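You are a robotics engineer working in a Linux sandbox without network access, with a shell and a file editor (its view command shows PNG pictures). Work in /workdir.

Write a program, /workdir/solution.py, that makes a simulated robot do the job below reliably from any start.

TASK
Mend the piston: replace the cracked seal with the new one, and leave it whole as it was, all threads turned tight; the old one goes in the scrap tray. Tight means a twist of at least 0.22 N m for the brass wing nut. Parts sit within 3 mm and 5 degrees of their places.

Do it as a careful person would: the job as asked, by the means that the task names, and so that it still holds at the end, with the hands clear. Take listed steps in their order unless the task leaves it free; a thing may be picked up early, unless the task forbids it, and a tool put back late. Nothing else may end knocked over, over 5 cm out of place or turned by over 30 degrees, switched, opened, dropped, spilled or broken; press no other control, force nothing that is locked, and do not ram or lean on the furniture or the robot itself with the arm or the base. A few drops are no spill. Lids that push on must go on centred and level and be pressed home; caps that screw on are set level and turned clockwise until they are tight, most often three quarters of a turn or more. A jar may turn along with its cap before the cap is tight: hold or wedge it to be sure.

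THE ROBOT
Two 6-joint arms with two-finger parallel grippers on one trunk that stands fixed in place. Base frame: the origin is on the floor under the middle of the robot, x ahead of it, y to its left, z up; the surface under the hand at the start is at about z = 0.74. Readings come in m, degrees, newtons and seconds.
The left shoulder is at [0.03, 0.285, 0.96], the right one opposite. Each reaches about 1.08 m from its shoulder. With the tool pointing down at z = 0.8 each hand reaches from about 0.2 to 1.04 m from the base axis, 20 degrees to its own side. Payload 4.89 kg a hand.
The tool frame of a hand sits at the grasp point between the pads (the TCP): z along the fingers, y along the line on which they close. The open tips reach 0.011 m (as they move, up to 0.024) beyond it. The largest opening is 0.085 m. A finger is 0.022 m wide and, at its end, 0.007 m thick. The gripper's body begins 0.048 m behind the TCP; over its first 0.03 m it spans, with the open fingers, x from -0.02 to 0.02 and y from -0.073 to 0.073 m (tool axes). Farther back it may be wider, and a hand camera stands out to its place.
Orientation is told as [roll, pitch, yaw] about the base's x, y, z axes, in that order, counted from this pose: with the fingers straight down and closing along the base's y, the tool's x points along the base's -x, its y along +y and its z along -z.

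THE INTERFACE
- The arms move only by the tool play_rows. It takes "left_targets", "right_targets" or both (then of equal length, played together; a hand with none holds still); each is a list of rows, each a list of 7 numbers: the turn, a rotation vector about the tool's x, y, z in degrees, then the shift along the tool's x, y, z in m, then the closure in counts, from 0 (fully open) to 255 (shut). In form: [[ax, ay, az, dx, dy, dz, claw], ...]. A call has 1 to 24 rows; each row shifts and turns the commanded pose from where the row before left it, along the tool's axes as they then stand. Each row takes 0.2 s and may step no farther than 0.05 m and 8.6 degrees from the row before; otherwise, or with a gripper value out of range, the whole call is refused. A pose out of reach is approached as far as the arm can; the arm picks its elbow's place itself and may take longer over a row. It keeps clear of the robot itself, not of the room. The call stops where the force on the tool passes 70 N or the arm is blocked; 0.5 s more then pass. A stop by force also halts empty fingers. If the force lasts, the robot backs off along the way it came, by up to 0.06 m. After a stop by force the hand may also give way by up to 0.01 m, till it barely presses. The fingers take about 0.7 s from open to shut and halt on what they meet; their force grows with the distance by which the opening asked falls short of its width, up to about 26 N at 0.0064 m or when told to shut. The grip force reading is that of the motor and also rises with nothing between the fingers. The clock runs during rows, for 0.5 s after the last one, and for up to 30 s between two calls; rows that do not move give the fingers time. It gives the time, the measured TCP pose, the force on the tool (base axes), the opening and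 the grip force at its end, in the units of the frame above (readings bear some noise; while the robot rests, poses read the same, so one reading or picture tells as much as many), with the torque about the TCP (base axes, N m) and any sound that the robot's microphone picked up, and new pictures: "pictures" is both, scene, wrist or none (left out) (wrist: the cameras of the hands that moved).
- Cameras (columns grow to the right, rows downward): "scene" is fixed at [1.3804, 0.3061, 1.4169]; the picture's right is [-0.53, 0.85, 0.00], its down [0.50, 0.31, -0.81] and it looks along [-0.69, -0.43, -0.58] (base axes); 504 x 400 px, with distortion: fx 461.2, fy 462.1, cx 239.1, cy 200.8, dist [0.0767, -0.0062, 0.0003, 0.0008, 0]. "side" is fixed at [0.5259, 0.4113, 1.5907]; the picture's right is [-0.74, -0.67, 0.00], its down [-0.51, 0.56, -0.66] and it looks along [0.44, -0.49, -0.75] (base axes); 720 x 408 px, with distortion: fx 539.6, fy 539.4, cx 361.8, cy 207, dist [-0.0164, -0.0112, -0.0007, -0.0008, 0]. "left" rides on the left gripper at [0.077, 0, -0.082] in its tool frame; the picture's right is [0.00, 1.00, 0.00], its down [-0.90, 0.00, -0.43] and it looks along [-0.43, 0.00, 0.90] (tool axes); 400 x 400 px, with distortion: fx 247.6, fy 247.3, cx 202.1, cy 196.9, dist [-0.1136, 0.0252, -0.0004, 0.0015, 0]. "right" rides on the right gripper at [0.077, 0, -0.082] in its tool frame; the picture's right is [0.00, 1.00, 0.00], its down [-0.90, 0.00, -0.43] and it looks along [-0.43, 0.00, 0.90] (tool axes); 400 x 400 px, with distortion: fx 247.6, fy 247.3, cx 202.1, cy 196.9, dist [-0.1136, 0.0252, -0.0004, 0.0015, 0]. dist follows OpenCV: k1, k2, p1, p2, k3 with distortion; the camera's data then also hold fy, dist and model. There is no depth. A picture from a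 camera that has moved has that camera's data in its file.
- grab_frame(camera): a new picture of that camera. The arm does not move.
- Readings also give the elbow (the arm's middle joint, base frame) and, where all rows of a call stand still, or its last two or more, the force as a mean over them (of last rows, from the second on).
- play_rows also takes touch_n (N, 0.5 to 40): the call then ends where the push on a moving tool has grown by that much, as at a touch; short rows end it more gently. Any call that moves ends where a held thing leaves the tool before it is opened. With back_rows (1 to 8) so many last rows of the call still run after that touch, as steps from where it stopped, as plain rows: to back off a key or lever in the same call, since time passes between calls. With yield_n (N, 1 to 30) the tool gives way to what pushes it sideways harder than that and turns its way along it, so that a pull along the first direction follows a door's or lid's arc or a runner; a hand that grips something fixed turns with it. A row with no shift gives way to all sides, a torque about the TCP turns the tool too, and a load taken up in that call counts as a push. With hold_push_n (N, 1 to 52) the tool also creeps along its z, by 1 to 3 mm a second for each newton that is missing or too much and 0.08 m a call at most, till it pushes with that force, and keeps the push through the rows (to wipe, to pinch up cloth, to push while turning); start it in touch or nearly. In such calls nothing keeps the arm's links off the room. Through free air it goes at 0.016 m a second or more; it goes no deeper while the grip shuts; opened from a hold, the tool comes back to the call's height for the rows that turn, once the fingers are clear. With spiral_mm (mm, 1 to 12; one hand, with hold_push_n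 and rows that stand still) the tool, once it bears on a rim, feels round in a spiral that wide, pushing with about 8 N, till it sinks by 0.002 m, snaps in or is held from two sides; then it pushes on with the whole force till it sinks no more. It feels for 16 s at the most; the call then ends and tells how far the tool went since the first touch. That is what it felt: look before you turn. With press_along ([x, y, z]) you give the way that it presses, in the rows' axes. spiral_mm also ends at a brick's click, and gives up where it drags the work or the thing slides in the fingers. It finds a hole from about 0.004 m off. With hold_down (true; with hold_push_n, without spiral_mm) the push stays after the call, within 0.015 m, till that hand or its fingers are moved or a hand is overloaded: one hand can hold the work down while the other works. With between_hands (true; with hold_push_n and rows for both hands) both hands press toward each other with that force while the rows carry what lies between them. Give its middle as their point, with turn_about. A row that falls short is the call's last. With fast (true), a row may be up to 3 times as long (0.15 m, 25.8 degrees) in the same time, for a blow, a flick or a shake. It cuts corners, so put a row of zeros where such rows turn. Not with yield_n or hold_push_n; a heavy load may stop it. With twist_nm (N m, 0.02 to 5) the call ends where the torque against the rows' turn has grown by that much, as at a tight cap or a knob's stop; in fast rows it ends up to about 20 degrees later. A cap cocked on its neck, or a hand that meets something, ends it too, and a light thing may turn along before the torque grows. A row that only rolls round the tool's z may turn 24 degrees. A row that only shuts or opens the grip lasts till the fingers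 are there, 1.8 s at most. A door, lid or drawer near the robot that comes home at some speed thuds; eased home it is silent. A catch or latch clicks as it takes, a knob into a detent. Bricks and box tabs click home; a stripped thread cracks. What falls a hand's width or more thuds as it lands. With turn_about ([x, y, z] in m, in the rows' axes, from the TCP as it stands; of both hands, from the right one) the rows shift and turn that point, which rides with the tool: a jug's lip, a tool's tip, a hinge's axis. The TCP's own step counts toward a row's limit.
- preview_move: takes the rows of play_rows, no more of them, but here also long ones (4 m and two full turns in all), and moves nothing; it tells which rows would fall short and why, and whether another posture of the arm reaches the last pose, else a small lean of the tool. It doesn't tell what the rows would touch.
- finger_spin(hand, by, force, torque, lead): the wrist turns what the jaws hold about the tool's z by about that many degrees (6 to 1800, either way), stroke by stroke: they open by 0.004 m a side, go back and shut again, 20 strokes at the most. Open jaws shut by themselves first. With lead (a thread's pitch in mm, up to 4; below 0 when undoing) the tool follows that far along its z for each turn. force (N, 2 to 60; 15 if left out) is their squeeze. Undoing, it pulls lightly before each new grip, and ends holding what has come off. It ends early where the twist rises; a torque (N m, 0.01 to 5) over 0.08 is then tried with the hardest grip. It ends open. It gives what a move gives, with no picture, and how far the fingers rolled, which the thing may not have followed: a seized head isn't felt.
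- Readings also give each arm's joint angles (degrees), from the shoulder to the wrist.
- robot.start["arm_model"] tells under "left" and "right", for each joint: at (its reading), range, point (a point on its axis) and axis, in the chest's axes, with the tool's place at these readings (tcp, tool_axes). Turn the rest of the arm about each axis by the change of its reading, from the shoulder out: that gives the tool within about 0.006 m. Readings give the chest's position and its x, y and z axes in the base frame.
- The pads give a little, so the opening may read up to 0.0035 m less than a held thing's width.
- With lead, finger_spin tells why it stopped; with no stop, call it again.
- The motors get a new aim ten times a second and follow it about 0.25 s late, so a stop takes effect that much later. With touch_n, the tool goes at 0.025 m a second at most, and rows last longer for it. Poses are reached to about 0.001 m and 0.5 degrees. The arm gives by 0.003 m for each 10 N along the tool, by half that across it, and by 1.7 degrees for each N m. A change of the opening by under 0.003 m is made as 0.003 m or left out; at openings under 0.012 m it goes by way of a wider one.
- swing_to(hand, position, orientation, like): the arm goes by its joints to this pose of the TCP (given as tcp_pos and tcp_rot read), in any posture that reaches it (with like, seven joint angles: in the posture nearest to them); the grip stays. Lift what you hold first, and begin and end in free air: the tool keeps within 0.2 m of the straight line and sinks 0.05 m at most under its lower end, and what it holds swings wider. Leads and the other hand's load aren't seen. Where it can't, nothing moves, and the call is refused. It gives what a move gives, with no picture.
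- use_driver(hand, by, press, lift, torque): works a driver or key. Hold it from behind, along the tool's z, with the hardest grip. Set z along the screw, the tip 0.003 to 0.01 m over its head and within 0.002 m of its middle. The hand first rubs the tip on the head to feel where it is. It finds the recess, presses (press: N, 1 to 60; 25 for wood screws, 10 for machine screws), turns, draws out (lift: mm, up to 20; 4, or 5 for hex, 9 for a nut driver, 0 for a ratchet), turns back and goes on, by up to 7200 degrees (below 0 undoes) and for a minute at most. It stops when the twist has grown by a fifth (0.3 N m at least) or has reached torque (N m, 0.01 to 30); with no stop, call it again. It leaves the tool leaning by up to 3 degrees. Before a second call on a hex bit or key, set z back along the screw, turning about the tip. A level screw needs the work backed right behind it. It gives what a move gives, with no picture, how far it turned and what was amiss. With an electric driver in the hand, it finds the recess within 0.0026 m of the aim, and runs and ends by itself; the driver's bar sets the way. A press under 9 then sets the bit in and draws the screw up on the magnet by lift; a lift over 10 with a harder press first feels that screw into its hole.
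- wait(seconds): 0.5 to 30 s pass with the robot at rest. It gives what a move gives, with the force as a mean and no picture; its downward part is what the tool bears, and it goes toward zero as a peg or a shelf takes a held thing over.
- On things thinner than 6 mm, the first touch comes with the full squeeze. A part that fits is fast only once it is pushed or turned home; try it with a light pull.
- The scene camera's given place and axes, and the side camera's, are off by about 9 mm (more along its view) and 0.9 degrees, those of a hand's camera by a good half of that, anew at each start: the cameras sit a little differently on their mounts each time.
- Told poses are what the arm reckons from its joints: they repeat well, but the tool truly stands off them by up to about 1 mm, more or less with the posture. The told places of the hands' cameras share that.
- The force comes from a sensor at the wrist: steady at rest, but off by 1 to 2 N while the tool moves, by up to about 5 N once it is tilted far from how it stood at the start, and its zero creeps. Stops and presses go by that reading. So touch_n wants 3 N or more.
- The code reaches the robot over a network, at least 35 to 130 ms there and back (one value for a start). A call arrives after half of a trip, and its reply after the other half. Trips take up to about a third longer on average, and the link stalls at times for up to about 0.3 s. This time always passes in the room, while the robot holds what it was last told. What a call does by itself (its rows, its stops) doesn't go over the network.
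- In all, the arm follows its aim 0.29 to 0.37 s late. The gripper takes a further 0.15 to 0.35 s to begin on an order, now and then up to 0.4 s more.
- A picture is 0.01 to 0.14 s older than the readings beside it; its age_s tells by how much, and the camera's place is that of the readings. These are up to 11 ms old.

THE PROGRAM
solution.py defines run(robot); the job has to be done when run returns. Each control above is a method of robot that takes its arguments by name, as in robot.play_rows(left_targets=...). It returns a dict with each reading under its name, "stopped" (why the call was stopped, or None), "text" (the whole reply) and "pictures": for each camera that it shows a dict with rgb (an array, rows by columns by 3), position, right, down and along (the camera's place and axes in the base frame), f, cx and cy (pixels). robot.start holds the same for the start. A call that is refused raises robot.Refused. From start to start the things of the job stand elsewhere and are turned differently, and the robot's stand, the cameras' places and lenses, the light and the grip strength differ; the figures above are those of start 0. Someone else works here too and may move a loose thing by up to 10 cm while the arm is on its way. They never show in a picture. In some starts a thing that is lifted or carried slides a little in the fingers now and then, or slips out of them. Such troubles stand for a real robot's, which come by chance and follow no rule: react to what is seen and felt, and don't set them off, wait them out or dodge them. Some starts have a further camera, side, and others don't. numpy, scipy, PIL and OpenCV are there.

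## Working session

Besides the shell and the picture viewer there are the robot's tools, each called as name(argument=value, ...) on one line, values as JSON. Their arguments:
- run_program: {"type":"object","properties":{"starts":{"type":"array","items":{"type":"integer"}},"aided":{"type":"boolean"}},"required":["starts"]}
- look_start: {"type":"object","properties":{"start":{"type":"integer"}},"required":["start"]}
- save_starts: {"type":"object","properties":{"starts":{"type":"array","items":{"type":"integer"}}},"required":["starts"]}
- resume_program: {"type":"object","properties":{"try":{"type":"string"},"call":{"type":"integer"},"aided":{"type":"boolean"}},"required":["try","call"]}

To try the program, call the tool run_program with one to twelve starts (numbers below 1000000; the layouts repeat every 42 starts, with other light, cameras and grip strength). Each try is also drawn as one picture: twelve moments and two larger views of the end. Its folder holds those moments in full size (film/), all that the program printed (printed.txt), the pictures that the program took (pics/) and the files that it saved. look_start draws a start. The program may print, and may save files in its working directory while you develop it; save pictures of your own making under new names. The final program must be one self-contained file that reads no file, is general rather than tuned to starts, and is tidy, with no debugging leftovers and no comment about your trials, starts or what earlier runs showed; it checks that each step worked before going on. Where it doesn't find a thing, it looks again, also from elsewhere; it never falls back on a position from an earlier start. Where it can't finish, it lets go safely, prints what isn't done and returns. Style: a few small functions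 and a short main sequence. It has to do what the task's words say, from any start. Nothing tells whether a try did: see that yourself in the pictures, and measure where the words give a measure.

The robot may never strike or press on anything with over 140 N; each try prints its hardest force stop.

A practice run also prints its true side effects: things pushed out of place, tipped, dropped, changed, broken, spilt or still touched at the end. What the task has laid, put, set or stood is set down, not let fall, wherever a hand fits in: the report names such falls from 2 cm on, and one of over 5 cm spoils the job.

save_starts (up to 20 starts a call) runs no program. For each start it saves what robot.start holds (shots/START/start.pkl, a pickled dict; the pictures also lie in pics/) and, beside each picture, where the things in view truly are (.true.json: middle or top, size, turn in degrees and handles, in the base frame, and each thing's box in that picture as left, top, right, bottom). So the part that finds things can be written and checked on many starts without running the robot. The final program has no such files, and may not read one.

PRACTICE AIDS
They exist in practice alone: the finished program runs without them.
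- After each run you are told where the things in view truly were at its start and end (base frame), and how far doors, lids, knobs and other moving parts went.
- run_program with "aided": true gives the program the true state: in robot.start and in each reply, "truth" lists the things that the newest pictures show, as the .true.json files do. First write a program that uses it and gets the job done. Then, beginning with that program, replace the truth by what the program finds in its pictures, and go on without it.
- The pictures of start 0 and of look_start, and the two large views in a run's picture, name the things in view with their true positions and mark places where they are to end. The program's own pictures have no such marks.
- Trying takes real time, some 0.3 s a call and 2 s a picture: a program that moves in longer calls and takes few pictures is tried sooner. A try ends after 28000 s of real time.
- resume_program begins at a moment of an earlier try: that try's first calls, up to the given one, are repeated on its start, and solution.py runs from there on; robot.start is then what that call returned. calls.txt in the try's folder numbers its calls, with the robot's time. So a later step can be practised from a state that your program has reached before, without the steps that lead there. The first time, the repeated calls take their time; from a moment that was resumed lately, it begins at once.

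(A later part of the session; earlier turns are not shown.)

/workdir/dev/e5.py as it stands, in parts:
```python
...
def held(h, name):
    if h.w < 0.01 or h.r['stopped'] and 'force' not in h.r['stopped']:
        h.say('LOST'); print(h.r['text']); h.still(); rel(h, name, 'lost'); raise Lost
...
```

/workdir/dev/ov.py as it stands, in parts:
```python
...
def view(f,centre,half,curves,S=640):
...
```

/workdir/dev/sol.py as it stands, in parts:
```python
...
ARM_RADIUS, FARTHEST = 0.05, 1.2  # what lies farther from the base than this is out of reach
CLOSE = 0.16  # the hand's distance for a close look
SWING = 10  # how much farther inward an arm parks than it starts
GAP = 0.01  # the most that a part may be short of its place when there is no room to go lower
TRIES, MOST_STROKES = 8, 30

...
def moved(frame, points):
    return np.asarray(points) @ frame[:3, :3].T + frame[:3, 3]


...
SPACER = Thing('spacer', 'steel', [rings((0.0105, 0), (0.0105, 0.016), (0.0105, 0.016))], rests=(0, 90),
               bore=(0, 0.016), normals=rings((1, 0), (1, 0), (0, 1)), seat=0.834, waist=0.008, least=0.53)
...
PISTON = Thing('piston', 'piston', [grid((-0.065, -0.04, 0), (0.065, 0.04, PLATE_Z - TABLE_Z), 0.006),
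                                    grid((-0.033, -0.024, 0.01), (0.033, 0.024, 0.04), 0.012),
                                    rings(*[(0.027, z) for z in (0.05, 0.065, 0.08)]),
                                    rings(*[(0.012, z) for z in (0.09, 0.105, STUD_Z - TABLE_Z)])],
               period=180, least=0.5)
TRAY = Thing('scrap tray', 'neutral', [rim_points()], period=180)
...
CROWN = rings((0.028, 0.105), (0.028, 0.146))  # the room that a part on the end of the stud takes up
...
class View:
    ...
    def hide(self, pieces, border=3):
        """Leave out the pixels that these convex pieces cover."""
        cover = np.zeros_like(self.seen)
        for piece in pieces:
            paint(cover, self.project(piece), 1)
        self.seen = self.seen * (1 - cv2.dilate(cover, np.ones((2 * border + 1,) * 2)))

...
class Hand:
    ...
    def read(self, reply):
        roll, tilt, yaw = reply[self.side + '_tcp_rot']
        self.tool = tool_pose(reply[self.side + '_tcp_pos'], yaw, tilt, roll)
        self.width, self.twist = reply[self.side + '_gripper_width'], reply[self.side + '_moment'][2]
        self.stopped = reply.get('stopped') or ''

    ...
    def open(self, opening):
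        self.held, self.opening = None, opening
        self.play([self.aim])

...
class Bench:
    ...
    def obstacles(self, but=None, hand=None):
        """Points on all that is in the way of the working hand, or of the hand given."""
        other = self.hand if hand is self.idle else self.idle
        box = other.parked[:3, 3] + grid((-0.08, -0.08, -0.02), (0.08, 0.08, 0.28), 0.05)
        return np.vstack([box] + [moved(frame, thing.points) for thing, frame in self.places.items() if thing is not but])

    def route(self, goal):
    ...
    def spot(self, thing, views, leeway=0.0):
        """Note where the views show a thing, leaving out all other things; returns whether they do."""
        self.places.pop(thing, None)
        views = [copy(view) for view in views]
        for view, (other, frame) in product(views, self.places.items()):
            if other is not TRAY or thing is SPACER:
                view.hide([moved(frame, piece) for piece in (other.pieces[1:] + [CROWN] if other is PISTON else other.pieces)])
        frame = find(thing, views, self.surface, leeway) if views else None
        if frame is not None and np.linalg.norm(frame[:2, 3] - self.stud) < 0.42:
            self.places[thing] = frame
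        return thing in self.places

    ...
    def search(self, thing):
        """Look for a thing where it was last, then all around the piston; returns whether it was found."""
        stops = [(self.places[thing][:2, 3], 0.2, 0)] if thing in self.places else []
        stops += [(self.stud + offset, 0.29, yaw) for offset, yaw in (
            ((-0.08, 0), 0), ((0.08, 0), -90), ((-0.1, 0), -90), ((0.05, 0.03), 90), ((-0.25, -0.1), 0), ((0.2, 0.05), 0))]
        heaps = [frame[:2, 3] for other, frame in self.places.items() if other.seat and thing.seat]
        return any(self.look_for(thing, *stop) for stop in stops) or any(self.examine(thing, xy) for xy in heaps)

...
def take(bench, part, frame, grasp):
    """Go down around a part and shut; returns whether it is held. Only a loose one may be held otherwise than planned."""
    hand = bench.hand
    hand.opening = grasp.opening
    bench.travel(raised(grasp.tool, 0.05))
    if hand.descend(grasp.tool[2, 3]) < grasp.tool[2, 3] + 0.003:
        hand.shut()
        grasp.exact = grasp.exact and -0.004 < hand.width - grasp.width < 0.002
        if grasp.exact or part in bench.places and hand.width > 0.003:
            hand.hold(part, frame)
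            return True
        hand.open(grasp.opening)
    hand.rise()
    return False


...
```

```bash
cd /workdir && n=$(grep -n "SLIPPED" runs/026_start242/log.txt | head -1 | cut -d: -f1); sed -n "$((n-12)),$((n+100))p" runs/026_start242/log.txt | cut -c1-170
```

```text
 203.9 c108      play l 8  [629.8 -109.9 914.6] [0.1 0.0] e [0.3 -0.2 -0.4] F [-0.3 -0.3 -0.3] Mz -0.03 w 28.8 q4 64 
 203.9 c108      << set_down True
 203.9 c108  >> remove spacer
 203.9 c108    >> take spacer
 206.1 c109      play l 7  [780.3 -109.4 909.7] [0.1 0.0] e [0.4 0.2 -0.1] F [-0.5 -1.1 0.4] Mz -0.02 w 47.5 q4 18 
 209.3 c110      play l 12 {'touch_n': 4} [780.1 -109.3 859.8] [0.1 0.0] e [0.2 0.4 0.0] F [-0.2 -0.2 1.0] Mz -0.01 w 47.5 q4 26 
 210.9 c111      play l 1  [780.1 -109.3 859.9] [0.1 0.0] e [0.2 0.3 0.1] F [0.1 -0.5 1.0] Mz -0.01 w 20.8 q4 26 
 210.9 c111      << take True
 212.3 c112    play l 3  [780.3 -109.8 915.2] [0.1 0.0] e [0.4 -0.2 0.2] F [-0.4 -0.2 -0.1] Mz -0.02 w 20.8 q4 16 
 212.3 c112    >> set_down
 216.5 c114      play l 2  [780.3 10.8 801.4] [0.1 0.0] e [0.0 0.0 0.0] F [0.1 -0.4 0.4] Mz -0.01 w 0.0 q4 56 
 216.5 c114      play l 9  [780.3 10.8 801.4] [0.1 0.0] e [0.2 0.4 0.5] F [0.1 -0.4 0.4] Mz -0.01 w 0.0 q4 56 
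 216.5 c114      SLIPPED in set_down
 219.5 c115    play l 11  [699.5 -109.8 1029.5] [0.1 -0.3] e [-0.4 -0.2 -0.5] F [-0.5 0.2 0.4] Mz -0.02 w 85.3 q4 33 
 219.5 c116    look 7
 219.5 c116    SPOT spacer 0.64 [780.9 10.9 748.0] tilt 0 yaw 0 None
 219.5 c116  >> remove follower
 219.5 c116    >> take follower
 222.1 c117      play l 7  [779.4 -109.5 894.5] [0.1 -0.1] e [-0.5 0.1 -0.3] F [-0.3 0.2 0.4] Mz 0.00 w 50.0 q4 21 
 225.1 c118      play l 11 {'touch_n': 4} [779.5 -109.8 844.3] [0.1 -0.1] e [-0.4 -0.2 -0.5] F [0.5 0.0 0.7] Mz 0.00 w 50.0 q4 28 
 227.2 c119      play l 1  [779.5 -109.7 844.4] [0.1 -0.1] e [-0.4 -0.1 -0.4] F [-0.1 0.0 0.7] Mz -0.01 w 24.0 q4 28 
 227.2 c119      << take True
 229.9 c121    play l 2  [779.9 -110.0 914.5] [0.1 -0.1] e [0.0 0.0 0.1] F [-0.6 -0.2 0.4] Mz -0.02 w 0.0 q4 17 
 229.9 c121    play l 4  [779.9 -110.0 914.5] [0.1 -0.1] e [-0.0 -0.4 -0.5] F [-0.6 -0.2 0.4] Mz -0.02 w 0.0 q4 17 
 233.1 c122    play l 7  [699.7 -109.9 1029.8] [0.1 -0.1] e [-0.2 -0.3 -0.2] F [-0.7 -0.2 0.8] Mz -0.02 w 85.3 q4 33 
 233.1 c123    look 8
 233.1 c123    NOT SEEN follower None
 237.4 c124    play l 16  [859.4 -10.5 1013.0] [-90.1 -19.8] e [-0.5 -0.1 0.5] F [-0.4 -1.2 0.7] Mz 0.02 w 84.8 q4 16 
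 237.4 c125    look 9
 237.4 c125    NOT SEEN follower None
 239.8 c126    play l 7  [679.4 -109.4 1030.2] [-89.9 -0.1] e [-0.5 0.2 0.2] F [0.0 0.0 0.5] Mz -0.02 w 84.8 q4 39 
 239.8 c127    look 10
 239.8 c127    NOT SEEN follower None
 248.9 c129    play l 34  [829.1 19.2 1012.7] [90.1 20.0] e [-0.8 -0.4 0.2] F [-0.2 -0.9 0.6] Mz 0.00 w 84.8 q4 39 
 248.9 c130    look 11
 248.9 c130    NOT SEEN follower None
 253.0 c131    play l 15  [565.4 -189.8 1025.3] [0.1 9.7] e [0.1 -0.2 -0.3] F [0.2 0.1 0.7] Mz -0.01 w 84.8 q4 36 
 253.0 c132    look 12
 253.0 c132    NOT SEEN follower None
 256.2 c133    play l 11  [857.2 -59.4 1002.8] [-0.1 -25.2] e [-0.2 0.2 -0.0] F [-0.4 0.2 2.1] Mz -0.03 w 84.8 q4 38 
 256.2 c134    look 13
 256.2 c134    NOT SEEN follower None
 258.9 c135    play l 8  [782.5 -196.0 890.7] [0.1 -20.2] e [-0.1 -0.1 0.3] F [-0.2 0.3 1.4] Mz -0.02 w 84.8 q4 28 
 258.9 c136    look 14
 265.9 c138    play l 25  [798.1 -136.8 897.6] [90.2 10.1] e [-0.1 0.2 0.0] F [-1.0 -0.3 0.7] Mz 0.02 w 84.8 q4 17 
 265.9 c139    look 15
 275.2 c141    play l 36  [797.9 -136.6 896.9] [-89.9 -9.9] e [-0.3 0.4 -0.7] F [-0.6 -0.4 0.6] Mz 0.02 w 84.8 q4 17 
 275.2 c142    look 16
 275.2 c142    NOT SEEN follower None
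 279.7 c143    play l 17  [630.0 -109.8 900.2] [-0.0 0.0] e [-0.1 -0.2 0.2] F [-0.1 0.0 0.2] Mz -0.01 w 84.8 q4 64 
 279.7 c144    look 17
 284.0 c145    play l 16  [630.1 -110.1 900.3] [89.8 -0.1] e [-0.0 -0.5 0.3] F [-0.1 -0.1 0.8] Mz 0.00 w 84.8 q4 64 
 284.0 c146    look 18
 291.6 c148    play l 28  [630.2 -110.1 900.0] [-89.9 -0.0] e [0.1 -0.5 0.0] F [-0.2 -0.1 1.0] Mz 0.01 w 84.8 q4 65 
 291.6 c149    look 19
 291.6 c149    NOT SEEN follower None
 296.2 c150    play l 15  [780.6 10.7 900.1] [0.0 0.1] e [-0.3 -0.2 0.1] F [0.1 -0.5 1.3] Mz 0.00 w 84.8 q4 50 
 296.2 c151    look 20
 300.5 c152    play l 16  [780.7 10.7 900.1] [90.0 0.0] e [-0.2 -0.2 0.1] F [-0.1 -0.4 0.0] Mz -0.02 w 84.8 q4 50 
 300.5 c153    look 21
 308.2 c155    play l 28  [780.7 10.7 899.9] [-90.0 -0.2] e [-0.2 -0.2 -0.1] F [-0.5 0.0 0.8] Mz 0.00 w 84.8 q4 50 
 308.2 c156    look 22
 308.2 c156    NOT SEEN follower None
 308.2 c156    >> take follower
 312.3 c157      play l 15  [779.9 -109.2 895.3] [0.0 -0.2] e [-0.0 0.4 0.5] F [-0.5 -0.1 0.3] Mz -0.01 w 50.0 q4 22 
 315.5 c158      play l 12 {'touch_n': 4} [779.7 -109.1 844.5] [0.0 -0.2] e [-0.2 0.5 -0.3] F [-0.9 -1.1 0.1] Mz 0.01 w 50.0 q4 28 
 317.7 c159      play l 1  [779.6 -109.2 844.5] [0.0 -0.2] e [-0.4 0.4 -0.3] F [-0.9 -0.7 0.1] Mz 0.01 w 24.0 q4 28 
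 317.7 c159      << take True
 319.3 c160    play l 4  [780.0 -109.7 914.7] [0.0 -0.2] e [0.0 -0.1 -0.3] F [-0.3 0.3 -1.3] Mz -0.03 w 24.0 q4 18 
 319.3 c160    >> set_down
 322.5 c161      play l 8  [689.7 -199.7 813.7] [0.0 -0.2] e [-0.0 -0.1 0.1] F [0.0 -0.3 -0.8] Mz 0.00 w 24.0 q4 35 
 325.2 c162      play l 11 {'touch_n': 4} [690.1 -199.8 778.8] [0.0 -0.2] e [0.4 -0.2 10.2] F [-0.1 -0.7 2.0] Mz 0.01 w 24.0 q4 37 stopped in row 10 (left hand): the forc
 326.6 c163      play l 1  [690.1 -199.8 778.8] [0.0 -0.2] e [0.4 -0.2 0.0] F [-0.3 -0.6 1.6] Mz 0.00 w 33.3 q4 37 
 328.8 c164      play l 7  [689.8 -199.9 915.2] [0.0 -0.2] e [0.1 -0.3 0.2] F [-0.1 0.3 0.0] Mz -0.01 w 33.5 q4 25 
 328.8 c164      << set_down True
 328.8 c164  >> scrap cracked seal
 331.2 c165    play l 8  [873.1 -87.4 920.9] [-0.2 -24.8] e [0.3 0.3 -0.4] F [-1.0 -0.3 1.3] Mz -0.01 w 85.3 q4 32 
 331.2 c166    look 23
 331.2 c166    SPOT scrap tray 0.97 [958.5 -89.2 754.0] tilt 0 yaw 0 None
 331.2 c166    >> take cracked seal
 334.2 c167      play l 6  [766.7 -109.4 883.0] [-0.1 -40.0] e [0.1 0.2 0.1] F [-0.5 0.9 1.6] Mz -0.09 w 80.0 q4 69 
 337.2 c168      play l 11 {'touch_n': 4} [766.9 -109.1 833.0] [-0.0 -40.0] e [0.3 0.5 0.1] F [-1.0 0.7 2.3] Mz -0.09 w 80.0 q4 70 
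 339.3 c169      play l 1  [766.9 -109.0 833.0] [-0.0 -40.0] e [0.3 0.6 0.1] F [-0.7 0.9 2.7] Mz -0.11 w 54.0 q4 70 
 339.3 c169      << take True
 341.1 c170    play l 5  [766.6 -109.1 914.6] [-0.0 -40.0] e [-0.0 0.5 -0.4] F [-1.3 0.3 1.8] Mz -0.07 w 53.5 q4 69 
 341.1 c170    >> set_down
 344.7 c171      play l 13  [952.0 -77.8 810.3] [-59.9 -40.0] e [0.0 0.1 0.3] F [-0.2 -0.7 1.3] Mz 0.05 w 53.5 q4 27 
 347.2 c172      play l 10 {'touch_n': 4} [951.9 -77.8 776.0] [-59.8 -40.1] e [-0.1 0.1 11.0] F [-0.8 -1.3 2.2] Mz 0.12 w 53.5 q4 26 stopped in row 10 (left hand): the fo
 348.6 c173      play l 1  [951.9 -77.8 775.9] [-59.8 -40.1] e [-0.1 0.1 -0.1] F [-0.7 -1.1 0.8] Mz 0.12 w 63.3 q4 26 
 350.8 c174      play l 7  [951.5 -78.0 914.4] [-59.8 -40.1] e [-0.5 -0.1 -0.6] F [-0.8 -1.1 1.4] Mz 0.09 w 63.3 q4 24 
 350.8 c174      << set_down True
 350.8 c174    >> in_tray cracked seal
 353.9 c175      play l 11  [873.0 -89.1 921.2] [0.1 -25.4] e [-1.0 -0.0 -0.1] F [0.0 0.4 1.8] Mz -0.04 w 85.3 q4 33 
 353.9 c176      look 24
 353.9 c176      SPOT cracked seal 0.88 [956.4 -88.9 753.0] tilt 0 yaw 0 None
 353.9 c176      SPOT scrap tray 0.97 [957.8 -89.2 754.0] tilt 0 yaw 180 None
 353.9 c176      << in_tray True
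 353.9 c176  >> refit new seal
 353.9 c176    >> fetch new seal
 360.5 c177      play l 20  [298.5 155.4 1127.3] [0.1 -0.3] e [-1.5 -1.3 -2.5] F [-0.5 -0.4 0.6] Mz -0.02 w 85.3 q4 110 
 361.7 c178      play l 2  [300.0 157.2 1129.3] [0.1 0.2] e [0.0 0.5 -0.5] F [-1.0 -0.4 0.8] Mz -0.01 w 85.3 q4 110 
 361.7 c178      >> calibrate_hand
 365.7 c179        play r 15  [780.4 -109.2 919.5] [90.4 0.0] e [0.5 0.4 -0.5] F [0.0 -0.3 -0.1] Mz -0.01 w 85.3 q4 61 
 365.7 c180        look 25
 369.5 c181        play r 14  [780.5 -109.2 920.1] [0.4 0.0] e [0.6 0.4 0.1] F [0.0 -1.1 -0.8] Mz -0.04 w 85.3 q4 61 
 369.5 c182        look 26
 373.4 c183        play r 14  [780.6 -109.2 919.7] [-89.5 -0.1] e [0.7 0.4 -0.3] F [-0.7 -0.7 -0.1] Mz -0.04 w 85.3 q4 61 
 373.4 c184        look 27
 375.4 c185        play r 5  [779.6 -47.9 908.8] [-89.6 -20.1] e [-0.0 0.2 -0.3] F [0.0 -0.4 -0.1] Mz -0.02 w 85.3 q4 41 
 375.4 c186        look 28
 375.4 c186        CAL [779.2 -108.7] mount [4.3 2.3 -6.3] []
 375.4 c186      >> pick_up new seal
 384.4 c188        play r 32  [837.3 -193.2 845.3] [90.1 10.2] e [-0.1 -0.0 0.1] F [0.8 0.3 0.2] Mz -0.02 w 85.3 q4 56 
```

```bash
cd /workdir && grep -h "CAL" runs/026_*/log.txt | cut -c1-100; for s in 219 243; do echo == $s; awk '/>> refit new seal/{q=1} /refit wing nut/{q=0} q' runs/026_start$s/log.txt | grep -v "look\|>>\|<<" | cut -c1-330; done
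```

```text
  31.6 c14      CAL [830.4 -108.4] mount [-3.3 0.2 1.7] []
  52.8 c23      CAL [829.8 -109.5] mount [-0.0 0.3 -8.0] []
  28.9 c14      CAL [830.4 -60.1] mount [2.3 0.7 -12.1] []
  48.5 c23      CAL [830.6 -59.8] mount [-3.8 5.1 -1.0] []
  29.2 c14      CAL [780.0 -110.5] mount [4.9 3.5 3.1] []
  29.9 c14      CAL [779.2 -110.4] mount [-2.0 -2.0 -0.3] []
  31.3 c14      CAL [780.4 -160.2] mount [2.9 -2.4 -10.3] []
  51.1 c23      CAL [779.8 -159.7] mount [-3.5 0.5 -0.3] []
  29.0 c14      CAL [780.4 -110.1] mount [0.8 2.8 7.4] []
  32.1 c14      CAL [830.0 -110.0] mount [3.8 2.5 -5.1] []
  51.7 c23      CAL [829.7 -110.4] mount [-1.1 -2.6 5.8] []
  33.0 c14      CAL [829.8 -109.9] mount [0.3 -4.1 -4.4] []
  54.1 c23      CAL [828.8 -109.6] mount [5.9 0.4 4.4] []
  30.1 c14      CAL [829.7 -61.1] mount [7.4 -0.6 2.6] []
  50.6 c23      CAL [830.2 -60.0] mount [1.4 1.1 7.2] []
  29.3 c14      CAL [779.9 -109.6] mount [7.1 3.5 5.2] []
 375.4 c186        CAL [779.2 -108.7] mount [4.3 2.3 -6.3] []
  29.9 c14      CAL [829.9 -59.4] mount [-3.8 -0.1 -1.4] []
  49.9 c23      CAL [830.2 -60.9] mount [1.7 1.4 11.8] []
  29.1 c14      CAL [779.8 -109.6] mount [-1.5 -3.2 0.5] []
== 219
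 272.7 c146        play r 12  [681.9 -36.0 843.4] [0.1 0.0] e [-0.6 -0.2 -0.2] F [0.1 0.0 0.0] Mz 0.03 w 85.1 q4 79 
 272.7 c147        SPOT new seal 0.96 [680.7 -34.8 749.0] tilt 0 yaw 0 None
 274.7 c148          play r 2  [680.8 -34.6 819.0] [0.1 0.0] e [0.1 0.2 0.4] F [-0.1 -0.2 -0.3] Mz 0.02 w 80.5 q4 80 
 277.8 c149          play r 12 {'touch_n': 4} [680.4 -34.7 769.0] [0.1 0.0] e [-0.3 0.1 0.4] F [0.4 -0.2 0.1] Mz 0.01 w 80.5 q4 81 
 280.0 c150          play r 1  [680.4 -34.7 769.1] [0.1 0.0] e [-0.3 0.1 0.5] F [0.2 0.1 0.3] Mz 0.02 w 54.1 q4 81 
 282.3 c151        play r 8  [680.4 -34.5 915.7] [0.1 0.0] e [-0.3 0.3 0.7] F [0.0 -0.6 -0.7] Mz -0.01 w 54.1 q4 75 
 284.4 c152      play r 7  [779.4 -159.9 897.9] [0.1 0.0] e [-0.1 -0.2 -0.2] F [0.6 -0.5 0.1] Mz 0.00 w 54.1 q4 68 
 285.8 c153      play r 16 {'touch_n': 4} [779.5 -159.6 889.3] [0.1 0.0] e [0.0 0.1 62.2] F [-0.3 -0.6 -0.2] Mz -0.01 w 54.1 q4 68 stopped in row 4 (right hand): the force on the tool changed by as much as was asked; the commanded pose now lies on the row's line, as far along as the tool got
 296.3 c154      play r 3 {'hold_push_n': 5, 'spiral_mm': 5} [777.8 -160.8 831.2] [0.1 -0.3] e [-1.7 -1.1 -58.1] F [1.0 0.7 0.1] Mz 0.01 w 54.1 q4 72 the right tool went since the first touch: [-0.0015, -0.0011, 0.0002] stopped in row 3 (right hand): it sank and bears again, or is held from two sides; the commanded pose is now t
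 297.4 c155      play r 2 {'touch_n': 4} [777.8 -160.7 831.1] [0.1 -0.3] e [0.0 0.1 4.0] F [0.6 0.2 0.6] Mz 0.01 w 54.1 q4 72 stopped in row 2 (right hand): the force on the tool changed by as much as was asked; the commanded pose now lies on the row's line, as far along as the tool got
 298.7 c156      play r 1  [777.8 -160.7 831.1] [0.1 -0.3] e [0.0 0.1 0.0] F [0.5 0.1 -0.2] Mz 0.00 w 63.7 q4 72 
 300.4 c157      play r 5  [778.0 -161.0 915.1] [0.1 -0.6] e [0.2 -0.2 0.1] F [0.0 -0.3 -0.8] Mz -0.01 w 63.7 q4 68 
 301.5 c158      play r 2  [779.4 -159.0 915.3] [0.1 -0.1] e [-0.4 0.7 0.3] F [-0.1 -0.9 -0.5] Mz -0.01 w 44.9 q4 67 
 305.6 c159      play r 17 {'touch_n': 8} [780.0 -159.1 841.8] [0.1 -0.1] e [0.2 0.6 5.9] F [0.0 -0.7 1.0] Mz 0.02 w 44.9 q4 71 stopped in row 17 (right hand): the force on the tool changed by as much as was asked; the commanded pose now lies on the row's line, as far along as the tool got
 307.1 c160      play r 4  [780.0 -158.9 914.4] [0.1 -0.1] e [0.2 0.8 -0.6] F [-0.1 -0.7 -0.6] Mz 0.00 w 44.9 q4 67 
 309.9 c161        play r 10  [569.5 -39.6 851.6] [0.1 -0.1] e [-0.1 0.3 -1.9] F [-0.4 -0.2 -0.3] Mz 0.03 w 84.8 q4 98 
 311.0 c162        play r 2  [569.5 -39.7 853.7] [0.1 0.1] e [-0.1 0.2 0.2] F [-0.1 -0.5 -0.4] Mz 0.01 w 84.8 q4 98 
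 311.0 c163        SPOT follower 0.90 [570.0 -39.4 754.0] tilt 0 yaw 0 None
 312.5 c164          play r 2  [569.9 -39.6 828.7] [0.1 0.1] e [-0.1 -0.2 -0.1] F [0.2 -0.5 0.0] Mz 0.01 w 49.5 q4 98 
 315.4 c165          play r 11 {'touch_n': 4} [570.0 -39.5 778.8] [0.1 0.1] e [0.0 -0.1 0.0] F [0.1 -0.3 -0.1] Mz 0.01 w 49.5 q4 100 
 317.1 c166          play r 1  [570.0 -39.5 778.9] [0.1 0.1] e [0.0 -0.1 0.1] F [0.0 -0.4 0.1] Mz 0.02 w 0.0 q4 100 
 318.6 c167          play r 1  [570.0 -39.5 778.9] [0.1 0.1] e [0.0 -0.1 0.1] F [0.2 -0.4 0.1] Mz 0.02 w 49.5 q4 100 
 320.7 c168          play r 7  [570.2 -39.6 915.5] [0.1 0.1] e [0.2 -0.2 0.5] F [0.1 -0.5 -0.7] Mz -0.02 w 49.5 q4 94 
 322.7 c169        play r 3  [569.7 -39.8 854.0] [0.1 0.1] e [-0.3 -0.4 0.2] F [0.1 -0.5 0.1] Mz 0.01 w 85.1 q4 98 
 322.7 c170        SPOT follower 0.89 [498.5 27.1 754.0] tilt 0 yaw 0 None
 325.3 c171        play r 8  [498.4 26.9 854.1] [0.1 0.1] e [-0.1 -0.2 0.3] F [-0.2 -0.2 -0.3] Mz 0.01 w 85.1 q4 99 
 325.3 c172        SPOT follower 0.90 [499.0 26.3 754.0] tilt 0 yaw 0 None
 327.4 c173          play r 2  [498.7 26.1 828.4] [0.1 0.1] e [-0.3 -0.2 -0.4] F [0.0 -0.5 0.1] Mz 0.02 w 50.5 q4 100 
 330.3 c174          play r 11 {'touch_n': 4} [498.9 26.0 778.9] [0.1 0.1] e [-0.1 -0.3 0.1] F [0.0 -0.6 0.0] Mz 0.02 w 50.5 q4 102 
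 331.8 c175          play r 1  [499.0 26.1 779.0] [0.1 0.1] e [0.0 -0.2 0.2] F [0.3 -0.3 0.0] Mz 0.01 w 24.1 q4 102 
 333.9 c176        play r 7  [498.4 25.8 915.3] [0.1 0.1] e [-0.6 -0.5 0.3] F [-0.5 -0.3 -2.6] Mz -0.02 w 24.1 q4 96 
 337.1 c177      play r 12  [779.8 -159.8 907.9] [0.1 0.1] e [0.1 -0.1 -0.1] F [-0.7 -0.1 -1.9] Mz 0.02 w 24.1 q4 67 
 340.7 c178      play r 15 {'touch_n': 4} [780.1 -160.0 844.8] [0.1 0.1] e [0.4 -0.3 3.8] F [-0.6 -0.7 -1.3] Mz 0.02 w 24.1 q4 71 stopped in row 15 (right hand): the force on the tool changed by as much as was asked; the commanded pose now lies on the row's line, as far along as the tool got
 342.0 c179      play r 1  [780.1 -160.0 844.9] [0.1 0.1] e [0.4 -0.3 0.1] F [-0.5 -0.5 0.0] Mz 0.02 w 33.3 q4 71 
 343.5 c180      play r 4  [780.2 -160.0 915.6] [0.1 0.1] e [0.5 -0.3 0.6] F [-0.8 -0.7 -0.7] Mz 0.00 w 33.3 q4 67 
 345.2 c181      play r 2  [780.2 -160.0 915.6] [0.1 0.1] e [0.4 -0.3 0.6] F [-0.4 -0.3 -0.8] Mz 0.01 w 16.5 q4 66 
 348.7 c182      play r 14 {'touch_n': 8} [780.3 -159.8 858.0] [0.1 0.1] e [0.5 -0.1 6.2] F [-0.5 -0.5 0.8] Mz 0.02 w 16.5 q4 70 stopped in row 14 (right hand): the force on the tool changed by as much as was asked; the commanded pose now lies on the row's line, as far along as the tool got
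 350.0 c183      play r 3  [780.0 -159.9 914.4] [0.1 0.1] e [0.2 -0.2 -0.6] F [0.0 -0.4 -0.8] Mz -0.01 w 16.5 q4 67 
 352.4 c184        play r 8  [809.7 -39.7 840.6] [0.1 0.2] e [0.2 0.1 -0.1] F [-0.5 -0.5 -0.2] Mz 0.01 w 85.1 q4 50 
 352.4 c185        SPOT spacer 0.84 [808.6 -38.7 748.0] tilt 0 yaw 0 None
 354.5 c186          play r 2  [808.6 -38.9 815.3] [0.1 0.1] e [0.0 -0.2 -0.5] F [-0.5 -0.3 -0.1] Mz 0.02 w 47.2 q4 51 
 357.4 c187          play r 11 {'touch_n': 4} [808.9 -38.9 765.8] [0.1 0.2] e [0.3 -0.2 0.0] F [-0.5 -0.7 0.3] Mz 0.01 w 47.2 q4 53 
 358.7 c188          play r 1  [808.9 -38.9 766.0] [0.1 0.1] e [0.3 -0.2 0.2] F [-0.6 -0.8 1.7] Mz 0.01 w 20.8 q4 53 
 361.0 c189        play r 8  [809.0 -39.0 914.5] [0.1 0.2] e [0.4 -0.3 -0.5] F [-0.8 -0.5 -1.5] Mz -0.03 w 20.8 q4 44 
 363.0 c190      play r 6  [780.4 -160.3 895.2] [0.0 0.1] e [0.3 -0.6 0.2] F [-0.6 -0.7 -0.1] Mz 0.00 w 20.8 q4 68 
 364.3 c191      play r 9 {'touch_n': 4} [780.3 -159.9 886.5] [0.1 0.1] e [0.2 -0.2 30.5] F [-1.5 -0.7 0.0] Mz 0.00 w 20.8 q4 68 stopped in row 4 (right hand): the force on the tool changed by as much as was asked; the commanded pose now lies on the row's line, as far along as the tool got
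 369.3 c192      play r 3 {'hold_push_n': 5, 'spiral_mm': 5} [779.8 -160.1 860.4] [0.1 0.1] e [-0.3 -0.4 -26.1] F [-0.6 -0.6 0.6] Mz 0.02 w 20.8 q4 70 the right tool went since the first touch: [-0.0005, -0.0001, -0.0266] stopped in row 3 (right hand): it sank and bears again, or is held from two sides; the commanded pose is now
 370.4 c193      play r 2 {'touch_n': 4} [779.8 -160.1 860.4] [0.1 0.1] e [0.0 0.0 4.4] F [-0.8 -0.1 0.6] Mz 0.04 w 20.8 q4 70 stopped in row 2 (right hand): the force on the tool changed by as much as was asked; the commanded pose now lies on the row's line, as far along as the tool got
 371.7 c194      play r 1  [779.8 -160.1 860.4] [0.1 0.1] e [0.0 0.0 0.0] F [-0.7 -0.5 0.2] Mz 0.03 w 29.7 q4 70 
 372.9 c195      play r 3  [779.5 -159.9 914.7] [0.1 0.1] e [-0.3 0.2 -0.3] F [-0.4 -0.9 -1.0] Mz -0.02 w 29.7 q4 67 
 374.7 c196      play r 2  [779.5 -159.9 914.9] [0.1 0.1] e [-0.3 -0.2 -0.1] F [-0.6 -0.8 -1.0] Mz -0.02 w 15.5 q4 67 
 377.6 c197      play r 11 {'touch_n': 8} [780.0 -160.1 873.9] [0.1 0.1] e [0.2 -0.4 6.1] F [-0.8 -0.6 0.6] Mz 0.02 w 15.5 q4 69 stopped in row 11 (right hand): the force on the tool changed by as much as was asked; the commanded pose now lies on the row's line, as far along as the tool got
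 378.9 c198      play r 3  [780.0 -160.1 914.9] [0.1 0.1] e [0.2 -0.4 -0.1] F [-0.8 -0.6 -1.1] Mz -0.02 w 15.5 q4 67 
== 243
 290.9 c147        play r 11  [718.5 21.5 843.1] [-0.0 -0.1] e [0.4 -0.3 -0.5] F [0.9 0.2 -0.3] Mz -0.03 w 85.3 q4 64 
 290.9 c148        SPOT new seal 0.96 [717.8 19.8 749.0] tilt 0 yaw 0 None
 292.4 c149          play r 2  [718.1 19.5 818.2] [-0.0 -0.2] e [0.3 -0.3 -0.4] F [0.4 0.2 -0.5] Mz -0.02 w 80.2 q4 66 
 295.5 c150          play r 12 {'touch_n': 4} [718.6 19.7 768.0] [-0.0 -0.2] e [0.8 -0.1 -0.6] F [0.6 -0.1 -0.9] Mz -0.05 w 80.2 q4 67 
 297.6 c151          play r 1  [718.6 19.7 768.2] [-0.0 -0.2] e [0.8 -0.1 -0.4] F [0.6 0.1 -0.7] Mz -0.04 w 53.7 q4 67 
 300.0 c152        play r 8  [718.4 19.7 914.4] [-0.0 -0.2] e [0.6 -0.1 -0.6] F [1.1 1.1 -1.0] Mz -0.05 w 53.7 q4 60 
 301.9 c153      play r 6  [832.1 -61.2 896.8] [-0.0 -0.2] e [1.1 -0.3 -0.4] F [0.4 -0.3 0.2] Mz -0.03 w 53.7 q4 42 
 303.3 c154      play r 16 {'touch_n': 4} [832.0 -60.9 889.5] [-0.0 -0.2] e [0.9 0.0 63.3] F [0.3 -0.2 -0.3] Mz -0.05 w 53.7 q4 43 stopped in row 4 (right hand): the force on the tool changed by as much as was asked; the commanded pose now lies on the row's line, as far along as the tool got
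 311.4 c155      play r 3 {'hold_push_n': 5, 'spiral_mm': 5} [831.0 -60.6 830.2] [-0.0 -0.2] e [-0.1 0.3 -59.3] F [0.9 0.4 0.9] Mz -0.03 w 53.7 q4 48 the right tool went since the first touch: [-0.0011, 0.0002, -0.0585] stopped in row 3 (right hand): it sank and bears again, or is held from two sides; the commanded pose is now t
 312.6 c156      play r 2 {'touch_n': 4} [831.0 -60.5 830.2] [-0.0 -0.2] e [0.0 0.1 4.0] F [0.7 0.4 1.1] Mz -0.03 w 53.7 q4 48 stopped in row 2 (right hand): the force on the tool changed by as much as was asked; the commanded pose now lies on the row's line, as far along as the tool got
 313.9 c157      play r 1  [831.0 -60.6 830.3] [-0.0 -0.2] e [0.0 0.0 0.1] F [0.8 0.2 0.6] Mz -0.03 w 62.6 q4 48 
 315.6 c158      play r 5  [831.1 -60.6 914.1] [-0.0 -0.2] e [0.1 0.0 -0.9] F [0.5 0.2 0.3] Mz -0.04 w 62.6 q4 41 
 316.7 c159      play r 2  [830.5 -61.2 914.8] [-0.0 -0.2] e [0.3 -0.3 -0.2] F [0.7 -0.1 -0.1] Mz -0.05 w 45.6 q4 41 
 320.8 c160      play r 17 {'touch_n': 8} [830.4 -60.9 841.2] [-0.0 -0.2] e [0.2 0.0 5.3] F [0.2 -0.1 1.4] Mz -0.02 w 45.6 q4 47 stopped in row 17 (right hand): the force on the tool changed by as much as was asked; the commanded pose now lies on the row's line, as far along as the tool got
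 322.3 c161      play r 4  [830.0 -60.9 914.5] [-0.0 -0.2] e [-0.2 0.0 -0.5] F [0.0 0.4 -0.1] Mz -0.05 w 45.6 q4 42 
 325.2 c162        play r 10  [651.3 -181.1 854.1] [-0.0 -0.2] e [0.3 0.1 0.3] F [0.0 0.5 -0.1] Mz -0.03 w 85.3 q4 97 
 325.2 c163        SPOT follower 0.90 [652.4 -181.9 754.0] tilt 0 yaw 0 None
 326.7 c164          play r 2  [652.2 -181.8 828.9] [-0.0 -0.2] e [-0.2 0.1 0.1] F [0.7 -0.1 -0.1] Mz -0.04 w 50.3 q4 98 
 329.6 c165          play r 11 {'touch_n': 4} [652.6 -182.1 778.2] [-0.0 -0.2] e [0.2 -0.3 -0.6] F [-0.2 0.5 -0.2] Mz -0.02 w 50.3 q4 100 
 331.1 c166          play r 1  [652.5 -182.1 778.3] [-0.0 -0.2] e [0.1 -0.3 -0.5] F [-0.4 0.0 0.0] Mz -0.03 w 24.1 q4 100 
 333.2 c167        play r 7  [652.4 -181.9 914.4] [-0.0 -0.1] e [-0.0 -0.1 -0.6] F [-0.1 0.6 -2.0] Mz -0.05 w 24.1 q4 94 
 335.9 c168      play r 9  [830.5 -60.8 907.6] [-0.0 -0.2] e [0.1 0.1 0.3] F [0.7 0.1 -2.2] Mz -0.04 w 24.1 q4 42 
 337.2 c169      play r 15 {'touch_n': 4} [831.2 -60.4 898.8] [-0.0 -0.2] e [0.8 0.5 58.5] F [0.0 0.8 -2.1] Mz -0.04 w 24.1 q4 43 stopped in row 4 (right hand): the force on the tool changed by as much as was asked; the commanded pose now lies on the row's line, as far along as the tool got
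 353.4 c170      play r 3 {'hold_push_n': 5, 'spiral_mm': 5} [831.9 -59.8 844.5] [-0.0 -0.2] e [1.5 1.1 -54.3] F [0.6 0.1 1.0] Mz -0.04 w 24.1 q4 46 the right tool went since the first touch: [0.0007, 0.0011, 0.0] stopped in row 3 (right hand): it sank and bears again, or is held from two sides; the commanded pose is now the mea
 354.6 c171      play r 2 {'touch_n': 4} [831.9 -59.8 844.5] [-0.0 -0.2] e [0.0 0.0 4.2] F [1.1 0.5 0.5] Mz -0.04 w 24.1 q4 46 stopped in row 2 (right hand): the force on the tool changed by as much as was asked; the commanded pose now lies on the row's line, as far along as the tool got
 355.9 c172      play r 1  [831.8 -59.8 844.4] [-0.0 -0.2] e [-0.1 0.0 -0.1] F [0.8 0.5 0.3] Mz -0.04 w 33.3 q4 46 
 357.4 c173      play r 4  [831.8 -59.7 914.5] [-0.0 -0.2] e [-0.1 0.1 -0.5] F [-0.4 0.2 0.6] Mz -0.05 w 33.7 q4 41 
 359.1 c174      play r 2  [830.4 -61.0 914.8] [-0.0 -0.2] e [0.2 -0.1 -0.2] F [0.1 0.6 0.1] Mz -0.04 w 16.3 q4 41 
 362.7 c175      play r 14 {'touch_n': 8} [830.3 -61.0 857.8] [-0.0 -0.2] e [0.1 -0.1 6.0] F [-0.2 0.8 0.9] Mz -0.03 w 16.3 q4 46 stopped in row 14 (right hand): the force on the tool changed by as much as was asked; the commanded pose now lies on the row's line, as far along as the tool got
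 364.0 c176      play r 3  [830.4 -61.0 914.0] [-0.0 -0.2] e [0.2 -0.1 -1.0] F [0.0 0.4 -2.1] Mz -0.05 w 16.3 q4 42 
 366.6 c177        play r 9  [681.6 -91.2 839.3] [-0.0 -0.2] e [0.5 -0.3 -1.4] F [0.3 -0.4 -0.1] Mz -0.05 w 84.7 q4 85 
 367.7 c178        play r 2  [681.1 -90.8 840.6] [-0.0 -0.2] e [0.0 0.1 -0.1] F [0.4 0.1 0.1] Mz -0.05 w 84.7 q4 85 
 367.7 c179        SPOT spacer 0.88 [680.8 -91.5 748.0] tilt 0 yaw 0 None
 369.9 c180          play r 2  [680.7 -91.2 816.3] [-0.0 -0.2] e [-0.1 0.3 0.5] F [0.2 0.4 0.3] Mz -0.04 w 46.9 q4 86 
 372.8 c181          play r 11 {'touch_n': 4} [680.9 -91.0 765.7] [-0.0 -0.2] e [0.1 0.5 -0.1] F [-0.7 -0.3 0.5] Mz -0.03 w 46.9 q4 87 
 374.3 c182          play r 1  [680.9 -91.0 765.6] [-0.0 -0.2] e [0.1 0.5 -0.2] F [-0.6 0.0 0.5] Mz -0.03 w 20.7 q4 87 
 376.6 c183        play r 8  [680.7 -91.1 915.3] [-0.0 -0.2] e [-0.1 0.4 0.3] F [0.8 0.9 -1.3] Mz -0.04 w 20.7 q4 81 
 378.8 c184      play r 7  [830.6 -61.1 895.3] [-0.0 -0.2] e [0.3 -0.2 0.7] F [-0.2 0.1 -0.8] Mz -0.03 w 20.7 q4 43 
 381.3 c185      play r 9 {'touch_n': 4} [830.4 -60.9 859.5] [-0.0 -0.3] e [0.0 -0.0 3.9] F [0.1 0.9 1.2] Mz -0.03 w 20.7 q4 46 stopped in row 9 (right hand): the force on the tool changed by as much as was asked; the commanded pose now lies on the row's line, as far along as the tool got
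 383.0 c186      play r 1  [830.4 -60.9 859.5] [-0.0 -0.2] e [0.0 -0.0 0.0] F [-0.1 1.2 0.3] Mz -0.03 w 29.9 q4 46 
 384.4 c187      play r 3  [830.7 -61.0 914.8] [-0.0 -0.2] e [0.3 -0.1 -0.2] F [-0.1 -0.2 0.5] Mz -0.05 w 29.9 q4 41 
 385.9 c188      play r 2  [830.7 -61.0 915.1] [-0.0 -0.3] e [0.5 -0.1 0.1] F [-0.2 -0.2 0.4] Mz -0.04 w 16.0 q4 41 
 388.9 c189      play r 11 {'touch_n': 8} [830.9 -60.9 873.6] [-0.0 -0.3] e [0.7 -0.0 5.8] F [0.5 -0.5 1.1] Mz -0.03 w 16.0 q4 45 stopped in row 11 (right hand): the force on the tool changed by as much as was asked; the commanded pose now lies on the row's line, as far along as the tool got
 390.2 c190      play r 3  [830.4 -61.1 915.1] [-0.0 -0.3] e [0.2 -0.2 0.1] F [0.2 0.0 -0.6] Mz -0.06 w 16.0 q4 42 
```

View /workdir/runs/026_start242/film.png

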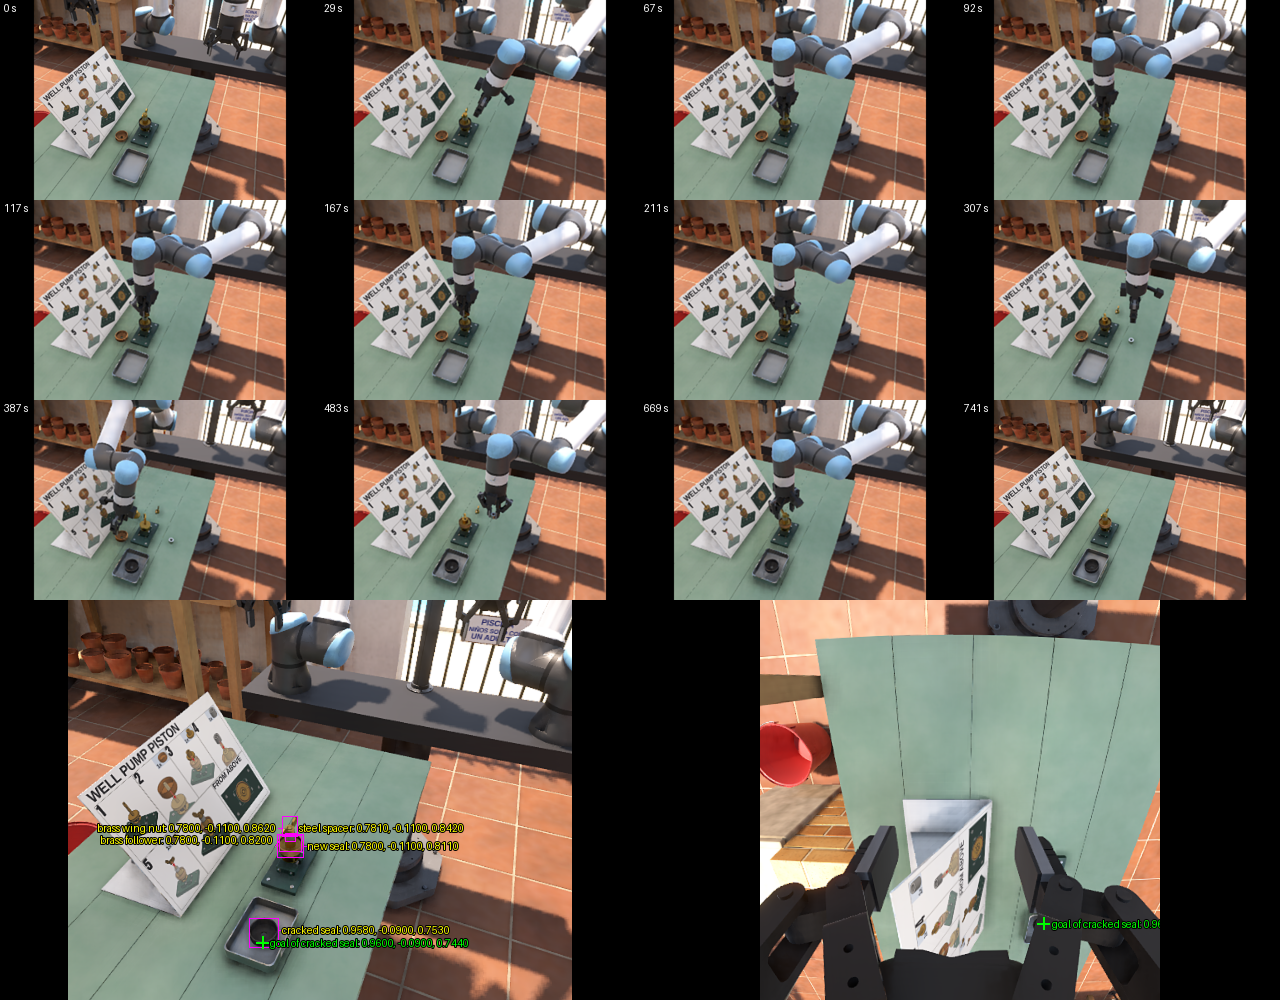

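View /workdir/runs/026_start238/film.png

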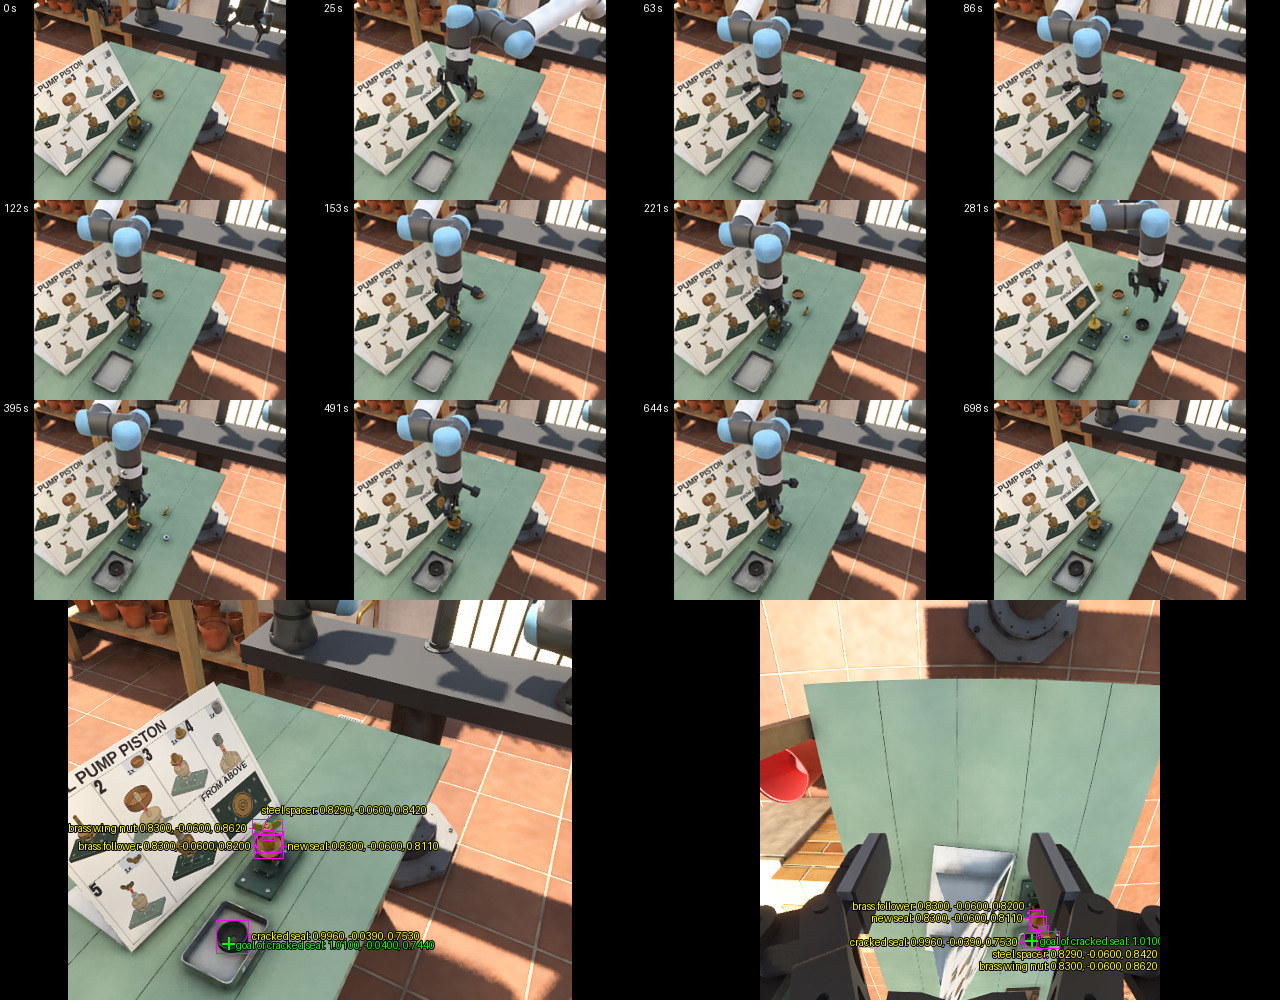

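```bash
cd /workdir && python3 - <<'E'
s=open('dev/sol.py').read()
s=s.replace('''        return np.vstack([box] + [moved(frame, thing.points) for thing, frame in self.places.items() if thing is not but])
''','''        things = [moved(frame, thing.points) for thing, frame in self.places.items() if thing is not but]
        return np.vstack([box] + things)
''')
s=s.replace('''            if other is not TRAY or thing is SPACER:
                view.hide([moved(frame, piece) for piece in (other.pieces[1:] + [CROWN] if other is PISTON else other.pieces)])
''','''            pieces = other.pieces[1:] + [CROWN] if other is PISTON else other.pieces
            if other is not TRAY or thing is SPACER:
                view.hide([moved(frame, piece) for piece in pieces])
''')
s=s.replace('''        stops += [(self.stud + offset, 0.29, yaw) for offset, yaw in (
            ((-0.08, 0), 0), ((0.08, 0), -90), ((-0.1, 0), -90), ((0.05, 0.03), 90), ((-0.25, -0.1), 0), ((0.2, 0.05), 0))]
''','''        stops += [(self.stud + (x, y), 0.29, yaw) for x, y, yaw in LOOKOUTS]
''')
s=s.replace('''CLOSE = 0.16  # the hand's distance for a close look
''','''CLOSE = 0.16  # the hand's distance for a close look
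LOOKOUTS = (  # where a search looks, counted from the piston: x, y and the hand's yaw
    (-0.08, 0, 0), (0.08, 0, -90), (-0.1, 0, -90), (0.05, 0.03, 90), (-0.25, -0.1, 0), (0.2, 0.05, 0))
''')
s=s.replace('''    """Go down around a part and shut; returns whether it is held. Only a loose one may be held otherwise than planned."""''',
'''    """Go down around a part and shut; returns whether it is held: as planned or, if it is loose, in any way."""''')
open('dev/sol.py','w').write(s)
E
awk 'length>120{print FILENAME": "FNR": "length}' dev/sol.py
python3 - <<'E'
import ast,re,collections
src=open('/workdir/dev/sol.py').read(); t=ast.parse(src)
names=set()
for n in ast.walk(t):
    if isinstance(n,(ast.FunctionDef,ast.ClassDef)): names.add(n.name)
    if isinstance(n,ast.Name) and isinstance(n.ctx,ast.Store): names.add(n.id)
    if isinstance(n,ast.Attribute) and isinstance(n.ctx,ast.Store): names.add(n.attr)
    if isinstance(n,ast.alias): names.add(n.asname or n.name)
    if isinstance(n,ast.arg): names.add(n.arg)
used=collections.Counter()
for n in ast.walk(t):
    if isinstance(n,ast.Name) and isinstance(n.ctx,ast.Load): used[n.id]+=1
    if isinstance(n,ast.Attribute) and isinstance(n.ctx,ast.Load): used[n.attr]+=1
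print('unused',[n for n in names if not used[n]])
print(sorted(((n.end_lineno-n.lineno+1,n.name) for n in ast.walk(t) if isinstance(n,ast.FunctionDef)),reverse=True)[:8])
E
cat dev/sol.py dev/wrap.py > solution.py
```

```text
unused ['run', '_', '__init__']
[(25, 'play'), (20, 'colour_masks'), (20, 'calibrate'), (19, 'tighten'), (19, 'refit'), (19, 'fetch'), (18, 'survey'), (18, 'slide_on')]
```

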